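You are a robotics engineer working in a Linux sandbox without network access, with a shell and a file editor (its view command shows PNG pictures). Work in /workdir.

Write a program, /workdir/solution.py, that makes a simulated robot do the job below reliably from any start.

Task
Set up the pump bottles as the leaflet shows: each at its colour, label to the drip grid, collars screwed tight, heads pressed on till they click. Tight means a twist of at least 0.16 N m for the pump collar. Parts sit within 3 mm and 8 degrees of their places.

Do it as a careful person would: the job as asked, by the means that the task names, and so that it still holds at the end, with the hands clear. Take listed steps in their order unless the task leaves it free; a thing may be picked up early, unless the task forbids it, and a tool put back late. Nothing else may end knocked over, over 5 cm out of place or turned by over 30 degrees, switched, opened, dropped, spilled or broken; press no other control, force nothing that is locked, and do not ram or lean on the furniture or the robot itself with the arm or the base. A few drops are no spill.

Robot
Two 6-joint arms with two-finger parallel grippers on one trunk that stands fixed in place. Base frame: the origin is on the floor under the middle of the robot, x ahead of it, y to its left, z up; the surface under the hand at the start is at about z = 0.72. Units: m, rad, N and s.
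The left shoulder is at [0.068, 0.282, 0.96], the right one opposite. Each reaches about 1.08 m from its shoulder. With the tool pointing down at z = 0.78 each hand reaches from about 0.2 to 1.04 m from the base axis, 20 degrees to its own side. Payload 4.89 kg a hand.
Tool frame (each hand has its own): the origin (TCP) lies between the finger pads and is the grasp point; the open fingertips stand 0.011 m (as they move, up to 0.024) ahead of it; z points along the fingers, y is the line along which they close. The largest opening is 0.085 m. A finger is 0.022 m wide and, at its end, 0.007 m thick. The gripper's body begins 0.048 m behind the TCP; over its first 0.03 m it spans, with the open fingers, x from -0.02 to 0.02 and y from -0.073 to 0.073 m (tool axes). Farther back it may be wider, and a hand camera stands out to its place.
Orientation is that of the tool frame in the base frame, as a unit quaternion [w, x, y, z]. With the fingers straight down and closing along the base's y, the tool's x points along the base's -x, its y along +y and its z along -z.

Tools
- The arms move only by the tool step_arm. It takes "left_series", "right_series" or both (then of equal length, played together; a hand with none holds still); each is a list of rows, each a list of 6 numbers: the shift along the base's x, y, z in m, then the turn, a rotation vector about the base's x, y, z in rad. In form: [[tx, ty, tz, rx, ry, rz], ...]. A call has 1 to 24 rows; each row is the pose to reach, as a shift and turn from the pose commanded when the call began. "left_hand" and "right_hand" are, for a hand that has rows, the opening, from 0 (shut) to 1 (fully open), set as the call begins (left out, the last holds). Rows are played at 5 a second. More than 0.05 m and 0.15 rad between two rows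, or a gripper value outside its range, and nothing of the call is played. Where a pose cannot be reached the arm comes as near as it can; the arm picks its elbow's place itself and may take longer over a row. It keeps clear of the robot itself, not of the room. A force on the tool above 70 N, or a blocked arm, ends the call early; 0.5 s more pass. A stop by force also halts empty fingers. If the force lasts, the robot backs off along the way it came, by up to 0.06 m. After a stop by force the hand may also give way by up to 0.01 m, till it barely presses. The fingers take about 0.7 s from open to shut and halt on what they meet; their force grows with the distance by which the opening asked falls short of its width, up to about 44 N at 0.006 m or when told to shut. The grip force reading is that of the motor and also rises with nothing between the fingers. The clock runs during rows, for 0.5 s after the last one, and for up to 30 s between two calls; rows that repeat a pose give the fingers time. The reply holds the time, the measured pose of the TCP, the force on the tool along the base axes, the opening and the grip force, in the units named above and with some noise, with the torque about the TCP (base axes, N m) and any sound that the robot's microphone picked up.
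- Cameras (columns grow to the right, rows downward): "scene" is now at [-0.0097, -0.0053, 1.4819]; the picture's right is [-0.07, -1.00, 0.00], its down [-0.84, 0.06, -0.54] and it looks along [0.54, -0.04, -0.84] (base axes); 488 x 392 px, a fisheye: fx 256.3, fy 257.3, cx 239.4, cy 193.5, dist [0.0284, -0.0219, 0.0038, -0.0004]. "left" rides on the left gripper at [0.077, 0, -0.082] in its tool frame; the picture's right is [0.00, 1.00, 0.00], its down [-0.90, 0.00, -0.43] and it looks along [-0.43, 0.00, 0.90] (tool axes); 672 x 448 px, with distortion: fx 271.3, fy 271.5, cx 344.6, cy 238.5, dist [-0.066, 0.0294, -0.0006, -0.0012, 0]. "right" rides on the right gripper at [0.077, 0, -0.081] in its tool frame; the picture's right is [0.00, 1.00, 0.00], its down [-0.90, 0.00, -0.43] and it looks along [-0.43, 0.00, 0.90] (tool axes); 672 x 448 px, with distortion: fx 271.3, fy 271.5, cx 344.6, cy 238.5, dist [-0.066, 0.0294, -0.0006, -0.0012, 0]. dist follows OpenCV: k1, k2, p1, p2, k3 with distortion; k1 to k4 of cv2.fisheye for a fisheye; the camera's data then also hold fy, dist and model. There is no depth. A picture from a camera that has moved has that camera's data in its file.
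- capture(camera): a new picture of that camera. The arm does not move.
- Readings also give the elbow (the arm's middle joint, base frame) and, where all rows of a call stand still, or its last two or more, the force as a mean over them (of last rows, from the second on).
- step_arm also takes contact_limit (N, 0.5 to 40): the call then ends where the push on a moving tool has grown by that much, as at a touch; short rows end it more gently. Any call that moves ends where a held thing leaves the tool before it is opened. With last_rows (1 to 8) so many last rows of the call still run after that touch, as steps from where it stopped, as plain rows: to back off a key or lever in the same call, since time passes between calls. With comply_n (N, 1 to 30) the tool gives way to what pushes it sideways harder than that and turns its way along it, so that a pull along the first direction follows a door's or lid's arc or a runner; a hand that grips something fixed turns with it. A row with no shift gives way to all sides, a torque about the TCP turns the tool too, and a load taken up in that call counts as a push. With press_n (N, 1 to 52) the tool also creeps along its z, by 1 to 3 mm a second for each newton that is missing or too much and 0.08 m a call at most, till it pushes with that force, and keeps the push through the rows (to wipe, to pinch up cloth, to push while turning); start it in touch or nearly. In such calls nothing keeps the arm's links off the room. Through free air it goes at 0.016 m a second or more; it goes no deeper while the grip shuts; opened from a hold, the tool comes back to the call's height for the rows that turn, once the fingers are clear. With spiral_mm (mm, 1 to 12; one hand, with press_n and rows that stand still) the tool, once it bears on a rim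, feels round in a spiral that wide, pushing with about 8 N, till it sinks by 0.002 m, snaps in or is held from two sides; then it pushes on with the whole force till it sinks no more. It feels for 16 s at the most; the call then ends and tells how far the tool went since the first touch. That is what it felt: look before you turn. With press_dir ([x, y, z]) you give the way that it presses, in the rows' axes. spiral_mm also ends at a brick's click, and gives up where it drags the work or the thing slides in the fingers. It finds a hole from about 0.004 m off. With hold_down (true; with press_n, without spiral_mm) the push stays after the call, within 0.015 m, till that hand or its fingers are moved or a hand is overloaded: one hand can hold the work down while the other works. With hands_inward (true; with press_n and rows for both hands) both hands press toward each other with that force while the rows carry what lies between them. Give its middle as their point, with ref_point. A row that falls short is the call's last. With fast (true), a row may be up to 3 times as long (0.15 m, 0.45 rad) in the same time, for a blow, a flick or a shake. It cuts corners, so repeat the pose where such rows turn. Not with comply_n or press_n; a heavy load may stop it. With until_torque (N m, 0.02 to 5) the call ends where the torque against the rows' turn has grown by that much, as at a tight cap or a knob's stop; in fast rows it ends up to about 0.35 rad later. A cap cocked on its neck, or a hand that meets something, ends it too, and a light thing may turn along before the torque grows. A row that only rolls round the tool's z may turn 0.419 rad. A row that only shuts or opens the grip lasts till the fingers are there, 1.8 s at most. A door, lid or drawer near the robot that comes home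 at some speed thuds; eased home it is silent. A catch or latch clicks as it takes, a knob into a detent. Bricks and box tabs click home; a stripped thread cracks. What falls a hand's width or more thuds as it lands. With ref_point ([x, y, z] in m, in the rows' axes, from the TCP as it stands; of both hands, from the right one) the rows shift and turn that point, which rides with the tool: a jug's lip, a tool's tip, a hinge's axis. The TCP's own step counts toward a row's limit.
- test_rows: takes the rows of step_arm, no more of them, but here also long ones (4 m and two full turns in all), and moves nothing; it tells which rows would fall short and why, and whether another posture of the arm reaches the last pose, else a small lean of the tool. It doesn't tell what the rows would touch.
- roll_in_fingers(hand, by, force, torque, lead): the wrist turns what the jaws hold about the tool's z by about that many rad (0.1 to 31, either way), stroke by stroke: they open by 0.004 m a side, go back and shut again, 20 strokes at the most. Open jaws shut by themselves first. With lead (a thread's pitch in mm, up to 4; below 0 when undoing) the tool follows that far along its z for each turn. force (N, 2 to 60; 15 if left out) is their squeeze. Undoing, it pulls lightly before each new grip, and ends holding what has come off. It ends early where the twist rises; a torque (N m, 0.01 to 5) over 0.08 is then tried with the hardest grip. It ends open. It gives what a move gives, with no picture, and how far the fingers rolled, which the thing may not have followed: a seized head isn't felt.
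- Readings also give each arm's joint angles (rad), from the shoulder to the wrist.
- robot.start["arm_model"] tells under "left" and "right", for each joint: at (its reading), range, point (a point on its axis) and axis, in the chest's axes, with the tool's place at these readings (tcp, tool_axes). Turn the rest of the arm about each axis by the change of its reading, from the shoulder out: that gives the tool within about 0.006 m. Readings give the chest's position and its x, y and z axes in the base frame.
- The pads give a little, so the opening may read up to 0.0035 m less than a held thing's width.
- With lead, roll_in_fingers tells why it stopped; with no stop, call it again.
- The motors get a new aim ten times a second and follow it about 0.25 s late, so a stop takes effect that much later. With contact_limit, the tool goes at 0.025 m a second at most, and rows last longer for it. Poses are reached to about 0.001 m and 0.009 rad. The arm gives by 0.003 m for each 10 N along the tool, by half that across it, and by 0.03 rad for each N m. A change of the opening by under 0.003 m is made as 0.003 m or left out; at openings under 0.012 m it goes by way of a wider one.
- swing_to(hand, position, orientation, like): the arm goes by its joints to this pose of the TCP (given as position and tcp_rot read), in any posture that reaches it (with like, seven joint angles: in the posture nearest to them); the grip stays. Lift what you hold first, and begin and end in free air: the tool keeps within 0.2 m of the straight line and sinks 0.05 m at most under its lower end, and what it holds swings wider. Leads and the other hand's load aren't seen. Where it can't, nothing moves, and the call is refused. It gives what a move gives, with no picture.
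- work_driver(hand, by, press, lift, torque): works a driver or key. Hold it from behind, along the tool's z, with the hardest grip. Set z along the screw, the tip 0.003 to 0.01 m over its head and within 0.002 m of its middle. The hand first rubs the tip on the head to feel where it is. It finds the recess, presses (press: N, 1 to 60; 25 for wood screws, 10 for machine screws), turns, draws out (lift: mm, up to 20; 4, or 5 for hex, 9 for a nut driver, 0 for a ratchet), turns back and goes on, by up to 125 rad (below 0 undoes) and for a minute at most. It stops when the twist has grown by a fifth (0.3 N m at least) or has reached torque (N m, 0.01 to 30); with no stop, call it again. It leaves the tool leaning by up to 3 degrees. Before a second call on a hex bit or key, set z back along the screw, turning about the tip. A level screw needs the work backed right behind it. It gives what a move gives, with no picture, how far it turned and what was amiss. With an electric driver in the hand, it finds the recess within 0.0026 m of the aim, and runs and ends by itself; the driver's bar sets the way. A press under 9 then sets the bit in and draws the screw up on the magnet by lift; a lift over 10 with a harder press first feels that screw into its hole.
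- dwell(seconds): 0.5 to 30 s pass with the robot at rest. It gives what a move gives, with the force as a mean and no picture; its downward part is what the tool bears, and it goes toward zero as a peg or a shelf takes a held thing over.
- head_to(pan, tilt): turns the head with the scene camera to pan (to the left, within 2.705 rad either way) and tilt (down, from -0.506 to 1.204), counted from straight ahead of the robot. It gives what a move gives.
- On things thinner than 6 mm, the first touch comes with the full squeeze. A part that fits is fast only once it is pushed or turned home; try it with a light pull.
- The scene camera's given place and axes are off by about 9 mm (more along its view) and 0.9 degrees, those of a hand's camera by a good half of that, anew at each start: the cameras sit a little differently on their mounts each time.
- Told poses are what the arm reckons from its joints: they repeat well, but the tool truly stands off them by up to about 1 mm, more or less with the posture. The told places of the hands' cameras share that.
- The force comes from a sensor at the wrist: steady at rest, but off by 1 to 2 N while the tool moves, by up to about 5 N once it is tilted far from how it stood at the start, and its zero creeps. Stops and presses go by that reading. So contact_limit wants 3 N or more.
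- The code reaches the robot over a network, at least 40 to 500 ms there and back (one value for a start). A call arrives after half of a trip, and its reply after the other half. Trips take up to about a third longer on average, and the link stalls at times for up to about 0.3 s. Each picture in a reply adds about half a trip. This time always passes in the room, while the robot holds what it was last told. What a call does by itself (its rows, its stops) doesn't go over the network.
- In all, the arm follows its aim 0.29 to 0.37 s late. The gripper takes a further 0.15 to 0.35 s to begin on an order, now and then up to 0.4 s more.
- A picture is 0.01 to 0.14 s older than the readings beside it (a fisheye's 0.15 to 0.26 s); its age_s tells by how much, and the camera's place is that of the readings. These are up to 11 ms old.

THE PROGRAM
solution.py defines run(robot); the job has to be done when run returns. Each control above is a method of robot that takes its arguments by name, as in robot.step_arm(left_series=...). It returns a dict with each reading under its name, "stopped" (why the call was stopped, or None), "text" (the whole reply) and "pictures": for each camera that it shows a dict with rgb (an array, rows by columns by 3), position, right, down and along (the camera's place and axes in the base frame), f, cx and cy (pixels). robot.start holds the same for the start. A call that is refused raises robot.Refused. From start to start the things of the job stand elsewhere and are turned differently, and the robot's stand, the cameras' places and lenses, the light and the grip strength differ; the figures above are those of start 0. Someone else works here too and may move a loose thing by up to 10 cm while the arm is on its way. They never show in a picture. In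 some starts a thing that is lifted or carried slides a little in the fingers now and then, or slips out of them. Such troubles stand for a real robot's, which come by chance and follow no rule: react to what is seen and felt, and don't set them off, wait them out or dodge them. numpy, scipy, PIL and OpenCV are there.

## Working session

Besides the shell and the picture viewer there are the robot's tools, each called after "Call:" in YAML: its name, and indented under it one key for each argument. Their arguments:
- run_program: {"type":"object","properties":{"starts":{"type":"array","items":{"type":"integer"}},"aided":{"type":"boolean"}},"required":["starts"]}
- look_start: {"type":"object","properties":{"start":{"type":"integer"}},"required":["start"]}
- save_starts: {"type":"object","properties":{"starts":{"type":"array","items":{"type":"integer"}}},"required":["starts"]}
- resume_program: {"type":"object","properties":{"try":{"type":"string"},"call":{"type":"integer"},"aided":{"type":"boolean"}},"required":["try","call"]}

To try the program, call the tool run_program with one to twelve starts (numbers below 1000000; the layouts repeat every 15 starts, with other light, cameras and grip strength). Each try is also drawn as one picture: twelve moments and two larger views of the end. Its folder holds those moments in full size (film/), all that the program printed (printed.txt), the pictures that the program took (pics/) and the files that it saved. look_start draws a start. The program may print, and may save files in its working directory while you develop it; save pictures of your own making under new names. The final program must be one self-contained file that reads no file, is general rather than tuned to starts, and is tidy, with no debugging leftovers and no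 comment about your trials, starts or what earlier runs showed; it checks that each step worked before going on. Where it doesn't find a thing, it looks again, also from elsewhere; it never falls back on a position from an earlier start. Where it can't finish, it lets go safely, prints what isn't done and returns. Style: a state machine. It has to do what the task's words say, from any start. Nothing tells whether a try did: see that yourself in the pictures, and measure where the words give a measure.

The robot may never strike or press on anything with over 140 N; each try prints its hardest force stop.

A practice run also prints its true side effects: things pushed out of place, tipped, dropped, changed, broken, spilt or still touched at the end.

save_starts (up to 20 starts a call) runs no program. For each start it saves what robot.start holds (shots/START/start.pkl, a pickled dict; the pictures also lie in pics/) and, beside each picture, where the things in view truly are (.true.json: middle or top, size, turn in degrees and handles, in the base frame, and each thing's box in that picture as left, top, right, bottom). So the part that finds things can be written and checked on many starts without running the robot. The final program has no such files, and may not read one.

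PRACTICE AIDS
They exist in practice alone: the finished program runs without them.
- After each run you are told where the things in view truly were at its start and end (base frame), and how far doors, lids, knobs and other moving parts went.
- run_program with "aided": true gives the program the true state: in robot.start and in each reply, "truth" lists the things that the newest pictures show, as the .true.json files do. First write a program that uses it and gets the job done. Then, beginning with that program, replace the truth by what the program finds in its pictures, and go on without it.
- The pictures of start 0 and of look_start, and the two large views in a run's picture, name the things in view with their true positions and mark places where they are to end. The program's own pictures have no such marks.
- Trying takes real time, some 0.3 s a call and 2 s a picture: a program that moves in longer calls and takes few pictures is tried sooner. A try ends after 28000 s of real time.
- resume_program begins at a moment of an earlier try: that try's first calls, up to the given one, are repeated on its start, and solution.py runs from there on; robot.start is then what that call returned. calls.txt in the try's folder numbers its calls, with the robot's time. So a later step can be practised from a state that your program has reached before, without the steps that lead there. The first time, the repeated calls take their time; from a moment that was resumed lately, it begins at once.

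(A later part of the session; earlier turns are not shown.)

```bash
cd /workdir && cat src/f_job.py
```

```text
# ----------------------------------------------------------------------------------------------
# How each kind of thing is taken, and where it goes
# ----------------------------------------------------------------------------------------------

@dataclass(eq=False)
class Kind:
    """Lengths are in mm and angles in degrees; of several choices the first are liked best."""
    name: str
    shape: Shape
    look: Look
    tumbled: Tumbled
    period: float           # the turn after which it looks the same
    width: float            # between the pads
    tips: tuple             # how far above its origin the fingertips stay: low, or high enough for a tray's rim
    headings: tuple         # of the tool, in the thing's frame
    lift: float             # how far it is drawn straight up
    entry: float            # how far above its seat it begins to go on or in
    loose_at: float = 0     # how far above its seat it may stop while it isn't fastened
    tilts: tuple = (0, 5, -5, 10, -10, 15, 20, 25, 30, 35, 40)
    offsets: tuple = (0,)   # of the grip, along its x axis

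    def grip(self, heading=90, tilt=0, tips=None):
        """The tool's pose in the thing's frame."""
        axes, slope = tool_axes(heading * DEG, tilt * DEG), np.sin(tilt * DEG)
        point = EZ * ((tips or self.tips[0]) + 11 * abs(slope)) + turn(EZ * heading * DEG) @ EX * 9 * slope
        return Pose(point * MM - axes[:, 2] * fingertip(self.width * MM), axes)

    def spins(self, step):
        """The turns, in its own frame, after which it looks the same."""
        return [Pose().spun(spin * DEG) for spin in np.arange(0, 360, max(self.period, step))]

    def rolled(self, pose):
        """The poses that look different to which it can roll between the pads."""
        return [pose @ Pose().spun(spin * DEG) for spin in (range(-40, 41, 10) if self.period == 360 else (0,))]

    def turned_like(self, pose, other):
        """Of the poses that look the same, the one that is turned most like the other."""
        change = (other.inverse() @ pose).yaw
        return pose @ Pose().spun(wrap(change, self.period * DEG) - change)


ROUND = 0.01
GRID_KIND = Kind("drip grid", GRID, GRID_LOOK, GRID_TUMBLED, period=180, width=36, tips=(7, 11.7), headings=(180,),
                 lift=30, entry=4.6, tilts=(0, 10, -10, 20, -20, 30, -30, 40, -40, -50), offsets=(0, 40, -40, 78, -78))
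BOTTLE_KINDS = {colour: Kind(f"{colour} bottle", BOTTLE, bottle_look(colour), bottle_tumbled(colour), period=360, width=24,
                             tips=(99.5,), headings=(130, 115, 145, 100, 160, 85, 175, 70, 190, 45, 215), lift=30,
                             entry=STAND_TOP - STAND_FLOOR, tilts=tuple(range(20, 66, 5))) for colour in COLOURS}
INSERT_KIND = Kind("insert", INSERT, INSERT_LOOK, INSERT_TUMBLED, period=ROUND, width=14, tips=(4.5,), headings=(90,),
                   lift=95, entry=84)
COLLAR_KIND = Kind("collar", COLLAR_TOP, COLLAR_LOOK, COLLAR_TUMBLED, period=ROUND, width=32, tips=(3, 11.9),
                   headings=(90,), lift=25, entry=STEM_TOP - COLLAR_SEAT, loose_at=THREAD_START - COLLAR_SEAT)
HEAD_KIND = Kind("head", HEAD, HEAD_LOOK, HEAD_TUMBLED, period=360, width=21, tips=(2, 12.5),
                 headings=(90, 75, 105, 60, 120), lift=25, entry=STEM_TOP - HEAD_SEAT, loose_at=5)
KINDS = (GRID_KIND, *BOTTLE_KINDS.values(), INSERT_KIND, COLLAR_KIND, HEAD_KIND)


@dataclass(eq=False)
class Thing:
    kind: Kind
    pose: Pose
    astray: bool = False    # it doesn't stand upright on a floor
    views: tuple = ()       # in which it was last seen from near
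    in_the_way: bool = False

    @property
    def shape(self):
        return self.kind.tumbled.shape if self.astray else self.kind.shape

    @property
    def middle(self):
        return self.pose.at(self.shape.middle)

    @property
    def skin(self):
        return self.pose.at(self.shape.skin)

    def fit(self, views, screens):
        if self.astray:
            fits = (fit(self.pose, views, screens) for fit in (self.kind.tumbled.fit_level, self.kind.tumbled.fit))
            return max(fits, key=lambda fit: fit.evidence)
        return fit_shape(self.kind.look.shape, self.pose, views, standing(self.pose, height=2 * MM), screens=screens)


@dataclass(eq=False)
class Step:
    """One thing to be put in its place. The place is in the stand's frame, the seat is that far above it (mm)."""
    name: str
    kind: Kind
    place: Pose
    height: float = 0.0
    fastened: bool = False
    done: bool = False

    @property
    def seat(self):
        return self.place.raised(self.height * MM)


def leaflet_steps(tab_colours):
    pockets = {colour: Pose(np.array([x, POCKET_Y, STAND_FLOOR]) * MM) for colour, x in zip(tab_colours, POCKET_X)}
    steps = [Step("drip grid in its frame", GRID_KIND, Pose(np.array([0, GRID_Y, STAND_FLOOR]) * MM))]
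    steps += [Step(f"{colour} bottle at its tab", BOTTLE_KINDS[colour], place) for colour, place in pockets.items()]
    for kind, height, how in ((INSERT_KIND, BOTTLE_HEIGHT, "in"), (COLLAR_KIND, COLLAR_SEAT, "tight on"),
                              (HEAD_KIND, HEAD_SEAT, "clicked onto")):
        steps += [Step(f"{kind.name} {how} the {colour} bottle", kind, place, height) for colour, place in pockets.items()]
    return steps


LYING, UPTURNED = 50 * DEG, 130 * DEG     # the leans from which a thing counts as such
RIGHTING_TILTS = (45, 60, 30, -60, -45, -75)


def gape(width):
    """The opening with which the fingers come and go."""
    return width + 9 * MM


@dataclass(eq=False)
class Plan:
    """A way to take a thing."""
    cost: float
    pose: Pose          # of the thing, turned as it will be seated
    grip: Pose          # the tool's pose in the thing's frame
    width: float        # between the pads
    rest: Pose = None   # how it is to stand on a floor, if it can't go straight to its seat
    room: float = None  # around the hand as it takes the thing

    @property
    def take(self):
        return self.pose @ self.grip


class Planner:
    """Chooses how to take one kind of thing to a seat, among these obstacles and not at the shunned poses."""

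    def __init__(self, kind, seat, obstacles, shunned):
        self.kind, self.seat, self.shunned = kind, seat, shunned
        self.trays = [pose for shape, pose in obstacles if shape is TRAY]
        self.points = np.vstack([pose.at(shape.skin) for shape, pose in obstacles])

    def clearance(self, opening, tool):
        """The least room, up to 20 mm, that the hand and the wrist have on the way to a pose and from it."""
        gripper, joints = gripper_shape(round(opening, 3), True), Posture(tool).joints
        points = self.points[self.points[:, 2] > gripper.lowest(tool)]
        rooms = [min(cdist(points, joints).min(initial=1), joints[:, 2].min() - TRAY_Z) - JOINT_RADIUS,
                 tool.at(gripper.skin[gripper.skin[:, 2] < -15 * MM])[:, 2].min() - TRAY_Z]
        points = points[np.linalg.norm(points - tool.p, axis=1) < 0.2]
        way = (tool, backed(tool, 0.03), backed(tool, 0.06), tool.raised(0.04))
        return min(rooms + [-gripper.depth(pose.local(points)).max(initial=-20 * MM) for pose in way])

    def usual_ways(self, pose):
        """Grips with which a thing that is about upright goes straight to its seat."""
        kind = self.kind
        for (h, heading), (t, tilt), (k, tips) in itertools.product(*map(enumerate, (kind.headings, kind.tilts, kind.tips))):
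            for offset, spin in itertools.product(kind.offsets, kind.spins(15)):
                grip = kind.grip(heading, tilt, tips).shifted(EX * offset * MM)
                yield Plan(0.4 * h + 0.5 * t + 6 * k + abs(offset) / 5, pose @ spin, grip, kind.width * MM)

    def righting_ways(self, pose):
        """Grips with which a thing that lies can be stood up, or one that stands on its head laid down."""
        tips = self.kind.tips[:1]
        if pose.lean > UPTURNED:
            yield from self.ways(pose, {30: -60, -60: 30}, tips)
        elif self.kind is not INSERT_KIND:
            yield from self.ways(pose, {tilt: tilt for tilt in RIGHTING_TILTS}, tips)
        else:
            for plan in self.ways(pose, {tilt: tilt for tilt in RIGHTING_TILTS}, tips):
                yield from (Plan(plan.cost, pose @ spin, spin.inverse() @ plan.grip, plan.width) for spin in self.kind.spins(30))

    def shifting_ways(self, pose):
        """Grips with which a thing can only be moved, as it is, to where there is more room."""
        kind = self.kind
        if LYING < pose.lean < UPTURNED:
            tilts = {tilt + side: tilt for tilt in (0, 15, 30, -15, -30, 40, 50) for side in (-90, 90)}
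            yield from self.ways(pose, tilts, np.arange(kind.tips[0], kind.shape.low[2] / MM, -30))
        elif kind not in (INSERT_KIND, GRID_KIND):
            yield from self.ways(pose, {tilt: tilt for tilt in (0, 15, 30, 45)}, kind.tips)

    def ways(self, pose, tilts, all_tips):
        """Grips on a thing in any pose. The tilts lead from the tool's tilt on the thing to that at putting it down."""
        kind, shape = self.kind, self.kind.tumbled.shape
        frame, headings = upturned(shape) if pose.lean > UPTURNED else Pose(), range(0, 360, 15)
        if LYING < pose.lean < UPTURNED:
            level = np.arctan2(pose.R[2, 1], pose.R[2, 0]) / DEG
            headings = [level + aside for aside in (0, 180, -25, 25, 155, 205)] + [0, 90, 180, 270]
        corners = lattice((-11, 11), (-20, 20), fingertip(kind.width * MM) / MM) * MM
        for heading, (t, tilt), tips in itertools.product(headings, enumerate(tilts), all_tips):
            take = pose @ frame @ kind.grip(heading, tilt, tips)
            take = take.raised(max(shape.lowest(pose) + 1.5 * MM - take.at(corners)[:, 2].min(), 0))
            if take.R[2, 2] < -0.3 and reachable(take, 0):
                for grip, width in self.pinch(pose.inverse() @ take):
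                    rest = Pose(R=tool_axes(0, tilts[tilt] * DEG)) @ grip.inverse()
                    rest = rest.shifted(-np.r_[rest.at(shape.middle)[:2], shape.lowest(rest)])
                    awkward = rest.at(shape.middle)[2] + np.linalg.norm(grip.p - shape.middle) / 3
                    yield Plan(0.3 * t + 10 * abs(take.R[2, 1]) + awkward / (5 * MM), pose, grip, width, rest)

    def pinch(self, grip):
        """The grip centred on what lies between the pads, and the width of that; nothing if they can't hold it."""
        tip = fingertip(self.kind.width * MM) / MM
        points = lattice(np.arange(-11, 12, 2), np.arange(-40, 40, 0.5), tip - np.arange(0, 30, 1.5)) * MM
        met = points[self.kind.tumbled.shape.depth(grip.at(points)) > -0.25 * MM]
        if len(met):
            first, last = (met[np.abs(met[:, 1] - y) < 0.7 * MM].mean(0) for y in (met[:, 1].min(), met[:, 1].max()))
            width = np.ptp(met[:, 1])
            widest = self.kind.width + 1.5 if self.kind.loose_at else 50
            if self.kind.width - 1.5 < width / MM < widest and unit(last - first)[1] > 0.95:
                yield grip @ Pose(EY * (first + last) / 2), width

    def best(self, ways):
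        """The best of the ways that the arm can follow, with room for the hand, or None."""
        kind, plans = self.kind, []
        for plan in ways:
            take = plan.take
            if reachable(take, kind.lift * MM) and (plan.rest or reachable(self.seat @ plan.grip, (kind.entry + 10) * MM)):
                plan.cost += abs(Posture(take).roll)
                plan.cost += 4 * sum(take.distance(other) < 4 * MM and take.angle(other) < 0.4 for other in self.shunned)
                plans.append(plan)
        while plans:
            plan = min(plans, key=lambda plan: plan.cost)
            if plan.room is None:
                plan.room = self.clearance(gape(plan.width), plan.take)
                plan.cost += max(12 - plan.room / MM, 0) ** 2 / 8
                if plan.room > 0:
                    continue
            elif self.layby(plan) if plan.rest else self.clearance(gape(plan.width), self.seat @ plan.grip) > 1 * MM:
                return plan
            plans.remove(plan)
        return None

    def onward(self, pose):
        """The best way to bring the thing from this pose to its seat, or nearer to standing upright."""
        return self.best(self.usual_ways(pose) if pose.lean < LYING else self.righting_ways(pose))

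    def aside(self, pose):
        return self.best(self.shifting_ways(pose))

    def plan(self, pose):
        return self.onward(pose) or self.aside(pose)

    def layby(self, plan):
        """A pose in a tray in which the thing can be put down and from which it can be taken again, or None."""
        spots = np.reshape([tray.at(lattice((-70, -35, 0, 35, 70), (-90, -45, 0, 45, 90), 4) * MM)
                            for tray in self.trays], (-1, 3))
        choices = []
        for spot, room in zip(spots, cdist(spots[:, :2], self.points[:, :2]).min(1)):
            for pose in (Pose.upright(*spot, yaw * DEG) @ plan.rest for yaw in range(0, 360, 30)):
                put = pose @ plan.grip
                if room > 40 * MM and reachable(put, 0.1):
                    cost = 8 * np.linalg.norm(spot - SHOULDER) - 25 * min(room, 0.08) + 0.3 * abs(Posture(put).roll)
                    choices.append((cost, pose))
        for _, pose in sorted(choices, key=lambda choice: choice[0])[:120]:
            if self.clearance(gape(plan.width), pose @ plan.grip) > 6 * MM and self.onward(pose):
                return pose
        return None

    def free_shifts(self, shape, pose):
        """The level shifts in which a thing runs into nothing, those that lead into the open first."""
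        middle = pose.at(shape.middle)
        points = self.points[np.linalg.norm(self.points - middle, axis=1) < 0.2]

        def overlap(shift):
            return shape.depth(pose.local(points - shift)).max(initial=-1)

        def gain(shift):
            return cdist([middle + shift + EZ * 40 * MM], points).min(initial=0.09) - 0.2 * np.linalg.norm(shift)

        shifts = [turn(EZ * way * DEG) @ EX * length * MM for way in range(0, 360, 15) for length in (25, 45, 70)]
        allowed = max(overlap(0) + 0.5 * MM, -4 * MM)
        shifts = [shift for shift in shifts if all(overlap(shift * share) < allowed for share in np.linspace(0.1, 1, 10))]
        return sorted(shifts, key=gain, reverse=True)

    def sweep(self, shape, pose):
        """The poses between which the shut fingertips can push a low thing into the open, or None."""
        skin, alone = pose.at(shape.skin), Planner(self.kind, self.seat, [(shape, pose)], [])
        shifts = self.free_shifts(shape, pose)[:16] if np.ptp(skin[:, 2]) < 60 * MM else []
        for share, shift in itertools.product((0.5, 0.3, 0.7, 0.1, 0.9), shifts):
            ahead = unit(shift)
            across = skin @ np.cross(EZ, ahead)
            lane = skin[np.abs(across - across.min() - share * np.ptp(across)) < 4 * MM]
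            back = np.r_[lane[(lane @ ahead).argmin(), :2], max(skin[:, 2].min(), TRAY_Z) + 4 * MM]
< truncated lines 283-595 >
...nner().aside(thing.pose) if thing.in_the_way else self.planner().plan(thing.pose)
        if self.plan is None:
            return State.SWEEP if thing.views else State.LOOK_AROUND
        pose = self.plan.pose
        self.hover(self.plan.take, gape(self.plan.width))
        if thing.astray:
            thing.pose = pose
            return State.GRASP
        thing.views = [self.arm.look()]
        fits = find(kind.look, thing.views, pose.p, 0.13, self.obstacles(), hints=[pose])
        if not fits:
            return State.LOOK_AROUND
        thing.pose = kind.turned_like(min((fit.pose for fit in fits), key=pose.distance), pose)
        return State.GRASP if thing.pose.distance(pose) < 6 * MM and thing.pose.angle(pose) < 12 * DEG else State.APPROACH

    def sweep(self):
        """The hand has no room to take the thing: push it into the open with the shut fingertips."""
        arm, thing = self.arm, self.thing
        way = self.planner().sweep(thing.shape, thing.pose)
        if way is None:
            return State.MAKE_ROOM
        start, end = way
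        self.hover(start, 0)
        if arm.move(backed(start, 0.03), stride=8 * MM, contact_limit=5) and arm.move(start, stride=3 * MM, contact_limit=4):
            arm.move(end, stride=4 * MM, contact_limit=6)
            thing.pose = thing.pose.shifted(arm.pose.p - start.p)
            arm.move(arm.pose.shifted(unit(start.p - end.p) * 4 * MM), rest=0)
        arm.move(backed(arm.pose, 0.04), stride=0.01)
        return State.LOOK_AROUND

    def make_room(self):
        """The thing can't be pushed either: carry a neighbour that hems it in to a free place."""
        hemmed = self.thing
        for thing in sorted(self.loose, key=lambda thing: np.linalg.norm(thing.middle - hemmed.middle)):
            if thing is not hemmed and cdist(thing.skin, hemmed.skin).min() < 40 * MM:
                self.step, self.thing = next(step for step in self.steps if step.kind is thing.kind and not step.done), thing
                if self.planner().aside(thing.pose):
                    thing.in_the_way = True
                    return State.APPROACH
        print(f"No way to take the {hemmed.kind.name} where it is.")
        return State.SURVEY

    def grasp(self):
        """Look again from just above the thing; then come down, shut the fingers and lift it."""
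        arm, thing, kind, plan = self.arm, self.thing, self.thing.kind, self.plan
        take = thing.pose @ plan.grip
        free = arm.move(backed(take, 0.03), stride=8 * MM, contact_limit=5)
        view = arm.look()
        near, both = (thing.fit(views, self.obstacles()) for views in ([view], [*thing.views, view]))
        thing.views = ()
        if free and near.support > 0.5 and both.support > 0.5 and both.pose.distance(thing.pose) < 6 * MM:
            thing.pose = kind.turned_like(both.pose, thing.pose)
            sag = min((z - thing.pose.p[2] for z in kind.look.floors), key=abs)
            thing.pose = thing.pose.raised(0.7 * sag if abs(sag) < 1.5 * MM and not thing.astray else 0)
            take = thing.pose @ plan.grip
            free = arm.move(take, stride=4 * MM, contact_limit=5)
            if free:
                plan.grip = thing.pose.inverse() @ arm.pose
                arm.set_fingers(0)
                self.holding = self.still_holding()
                if self.holding:
                    arm.move(arm.pose.raised(kind.lift * MM), stride=15 * MM, rest=0)
                    return State.CARRY
                arm.set_fingers(gape(plan.width))
        if not free:
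            self.shunned.append(take)
        arm.move(backed(arm.pose, 0.04))
        return State.APPROACH

    def set_down(self):
        """Put the thing into a tray, turned up if it had fallen, from where it can be taken the usual way."""
        arm, thing, plan = self.arm, self.thing, self.plan
        layby = self.planner().layby(plan)
        if layby is None:
            return State.GIVE_UP
        self.travel(self.over(layby @ plan.grip))
        before = plan.grip
        self.follow_load(arm.look())
        if plan.grip.angle(before) > 8 * DEG:
            return State.SET_DOWN
        put = layby @ plan.grip
        arm.move(put.raised(0.02))
        free_push = arm.push
        arm.move(put.raised(-5 * MM), stride=2 * MM, contact_limit=4)
        arm.ease(free_push)
        arm.set_fingers(gape(plan.width))
        self.holding = thing.in_the_way = False
        thing.pose, thing.astray = layby, layby.lean > 10 * DEG
        arm.move(backed(arm.pose, 0.04), stride=0.01)
        return State.CHOOSE

    def carry(self):
        """Bring the thing high over its seat and see whether the stand is still there."""
        if self.plan.rest:
            return State.SET_DOWN
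        self.travel(self.over(self.stand @ self.step.seat @ self.plan.grip))
        if not self.still_holding():
            return State.RECOVER
        view, before = self.arm.look(), self.stand
        self.follow_load(view)
        if not self.follow_stand(view):
            return State.SURVEY
        return State.SEAT if self.stand.distance(before) < 15 * MM else State.CARRY

    def seat(self):
        """Line the thing up just over its seat, lower it until it touches, and let go if it is in."""
        arm, kind = self.arm, self.step.kind
        above = (self.stand @ self.step.seat @ self.plan.grip).raised((kind.entry + 10) * MM)
        if not arm.move(above, stride=10 * MM, contact_limit=8):
            return State.CARRY
        view, before = arm.look(), self.stand
        self.follow_load(view)
        if not self.follow_stand(view) or self.stand.distance(before) > 6 * MM:
            return State.CARRY
        seat = self.seat_in(self.step, view, self.load())
        put = seat @ self.plan.grip
        arm.move(put.raised((kind.entry + 3) * MM), stride=4 * MM)
        free_push = arm.push

        def stands_proud(height=max(kind.loose_at, 1.5)):
            return (arm.pose.p[2] - put.p[2]) / MM > height + 2

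        if kind.entry > 20:
            arm.move(put.raised((kind.loose_at + 6) * MM), stride=4 * MM, rest=0, contact_limit=4)
        if not arm.reply["stopped"]:
            arm.move(put.raised(-3 * MM), stride=1 * MM, contact_limit=4)
        if stands_proud() and self.visits[State.SEAT] > 1 and self.still_holding():
            arm.rest(press_n=8, press_dir=DOWN, spiral_mm=2)
        if kind is HEAD_KIND and not stands_proud(kind.entry):
            self.step.fastened = self.work_on(seat, put)
        if not self.still_holding():
            return State.RECOVER
        if stands_proud():
            arm.move(arm.pose.raised(put.p[2] + (kind.entry + 10) * MM - arm.pose.p[2]), stride=10 * MM)
            return State.SEAT
        arm.ease(free_push)
        arm.set_fingers(gape(self.plan.width))
        self.holding = self.thing.astray = False
        return State.VERIFY

    def verify(self):
        """Look at what was done. A collar or a head is never taken off again: the bottle would come with it."""
        step, kind = self.step, self.step.kind
        self.arm.move(backed(self.arm.pose, 0.04), stride=0.02, rest=0)
        seat, fit = self.examine(step)
        if fit.support < SEEN:
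            self.thing.pose, step.fastened = seat, False
            return State.LOOK_AROUND
        pose = self.thing.pose = kind.turned_like(fit.pose, seat)
        down = pose.p[2] + pose.lean * kind.shape.high[0] < seat.p[2] + 3.5 * MM
        if kind is HEAD_KIND and abs(wrap(pose.yaw - seat.yaw)) > 4.5 * DEG:
            self.thing.pose = Pose.upright(*seat.p[:2], pose.p[2], pose.yaw)
            return State.ALIGN
        if kind.loose_at:
            self.thing.pose = seat.raised(pose.p[2] - seat.p[2])
            if not (step.fastened and down):
                step.fastened = False
                return State.TIGHTEN if kind is COLLAR_KIND else State.PRESS
            if not self.collar().fastened:
                return State.RETIGHTEN
        elif not down or pose.level_distance(seat) > 2.2 * MM or pose.angle(seat) > 6 * DEG:
            return State.APPROACH
        step.done = True
        self.loose.remove(self.thing)
        self.visits.clear()
        self.shunned.clear()
        return State.CHOOSE

    # ---- fastening

    def tighten(self):
        """Run the collar down in strokes with a light grip, slowly near its seat, then twist it tight."""
        arm, collar = self.arm, self.thing.pose
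        if not self.straddle(collar):
            return State.VERIFY
        height = arm.pose.p[2]
        quick = (collar.p[2] - (self.stand @ self.step.seat).p[2] - 1.6 * MM) / THREAD_LEAD
        turned = 0.0
        while turned < 36 and not self.step.fastened:
            arm.roll(STROKE_END - arm.wrist, height - arm.pose.p[2])
            arm.move(Pose((*collar.p[:2], height), arm.pose.R))
            free_push, free_twist = arm.push, arm.twist
            arm.set_fingers(COLLAR_TOUCHED)
            seated = False
            while not seated and arm.wrist > 0.2 - STROKE_END:
                start = arm.wrist
                angle = min(start + STROKE_END, quick - turned if turned < quick - 0.1 else 0.9)
                sink = angle * THREAD_LEAD + (1 * MM if arm.push - free_push < 2 else 0)
                ran = arm.roll(-angle, -sink, 0.4 if turned < quick - 0.1 else 0.04, until_torque=0.08)
                turned += start - arm.wrist
                seated = not ran or arm.twist - free_twist > 0.12
            if seated:
                self.step.fastened = self.twist_tight(free_push, free_twist)
                turned += 1
            height = arm.pose.p[2]
            arm.ease(free_push)
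            arm.set_fingers(COLLAR_FREE)
        return State.VERIFY

    def straddle(self, collar):
        """Lower the open fingers around a collar on its bottle; tells whether they got there."""
        take = collar.raised(1 * MM) @ COLLAR_KIND.grip()
        self.arm.move(take.raised(0.05), opening=COLLAR_FREE, rest=0)
        return self.arm.move(take, stride=5 * MM, contact_limit=5)

    def twist_tight(self, free_push, free_twist):
        """With the hardest grip, bearing down to steady the stand, turn in small steps; tells whether it is tight."""
        arm = self.arm
        arm.set_fingers(0)
        arm.move(arm.pose.raised(-GIVE * np.clip(7 - arm.push + free_push, 0, 7)))
        for _ in range(25):
            twist = arm.twist - free_twist
            if twist > TIGHT or arm.wrist < -2.95:
                break
            arm.roll(-0.012 if twist > 0.1 else -0.02)
        return arm.twist - free_twist > TIGHT

    def work_on(self, seat, put):
        """Press the held head onto its stem, easing it on with slight twists; tells whether it clicked."""
        arm, twists = self.arm, np.outer((1, 1, 0, -1, -1, 0) * 2, (0, 0, 0, 0, 0, 0.08))
        self.collar().fastened = False
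        arm.rest(4, press_n=10, press_dir=DOWN)
        for force in (15, 18, 18, 20, 20, 22):
            if not arm.heard_click and arm.pose.p[2] > put.p[2] - 1 * MM:
                arm.step(twists, press_n=force, press_dir=DOWN, ref_point=(seat.p - arm.pose.p).tolist())
        return arm.heard_click

    def align(self):
        """Turn the head on its stem until its spout faces the grid."""
        arm, head = self.arm, self.thing.pose
        self.collar().fastened = False
        take = head.raised(2 * MM) @ HEAD_KIND.grip()
        arm.move(take.raised(0.025), opening=gape(HEAD_KIND.width * MM))
        if arm.move(take, stride=4 * MM, contact_limit=5):
            arm.set_fingers(0)
            arm.roll(wrap(self.stand.yaw - head.yaw), pace=0.06, until_torque=0.15)
            arm.set_fingers(gape(HEAD_KIND.width * MM))
        return State.VERIFY

    def press(self):
        """Push the head home with the shut fingertips, harder and harder until it clicks."""
        arm, reach = self.arm, HEAD.high[2] + fingertip(0)
        self.collar().fastened = False
        touch = Pose(self.thing.pose.at(EZ * reach), tool_axes(self.stand.yaw + np.pi / 2))
        home = (self.stand @ self.step.seat).p[2] + reach
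        arm.move(touch.raised(0.025), rest=0)
        arm.move(touch.raised(6 * MM), opening=0, rest=5)
        free_push = arm.push
        arm.move(touch.raised(-4 * MM), stride=2 * MM, contact_limit=4)
        for force in (20, 30, 40, 52):
            if not self.step.fastened:
                arm.rest(6, press_n=force)
                self.step.fastened = arm.heard_click or arm.pose.p[2] < home + 1.5 * MM
        arm.ease(free_push)
        return State.VERIFY

    def retighten(self):
        """Work on a head can jolt its collar loose: twist the collar tight once more."""
        arm, collar = self.arm, self.collar()
        if self.straddle(Pose.upright(*self.thing.pose.p[:2], (self.stand @ collar.seat).p[2], self.stand.yaw + 10 * DEG)):
            free_push = arm.push
            collar.fastened = self.twist_tight(free_push, arm.twist)
            arm.ease(free_push)
            arm.set_fingers(COLLAR_FREE)
        return State.VERIFY

    # ---- troubles and the end

    def recover(self):
        """After a stopped move: go on with what is still held, else see where it has got to."""
        arm = self.arm
        dropped = self.holding and not self.still_holding()
        if dropped:
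            self.holding = False
            self.thing.pose = arm.pose @ self.plan.grip.inverse()
            if self.thing.pose.level_distance(self.stand @ self.step.seat) < 15 * MM:
                return State.VERIFY
        elif not self.holding and self.plan:
            arm.set_fingers(max(arm.opening, gape(self.plan.width)))
        arm.move(within_reach(arm.pose.raised(0.04)), stride=0.02)
        return State.CARRY if self.holding else State.LOOK_AROUND if dropped else State.SURVEY

    def inspect(self):
        """See that the grid and the heads are still there, and take the hand away."""
        self.thing = None
        for step in self.steps:
            if step.kind in (GRID_KIND, HEAD_KIND) and self.examine(step)[1].support < SEEN:
                step.done = step.fastened = False
                return State.SURVEY
        self.arm.move(within_reach(self.arm.pose.raised(CLEAR_Z - self.arm.pose.p[2])))
        return State.DONE

    def give_up(self):
        """Put back what is held and take the hand away."""
        arm = self.arm
        if self.holding and self.still_holding():
            put = self.thing.pose @ self.plan.grip
            self.travel(put.raised(self.thing.kind.lift * MM))
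            arm.move(put.raised(-4 * MM), stride=3 * MM, contact_limit=4)
        if self.plan:
            arm.set_fingers(max(arm.opening, gape(self.plan.width)))
        self.holding = False
        arm.move(backed(arm.pose, 0.04), within_reach(arm.pose.raised(max(CLEAR_Z - arm.pose.p[2], 0.04))))
        return State.DONE


def run(robot):
    Job(robot).run()
```

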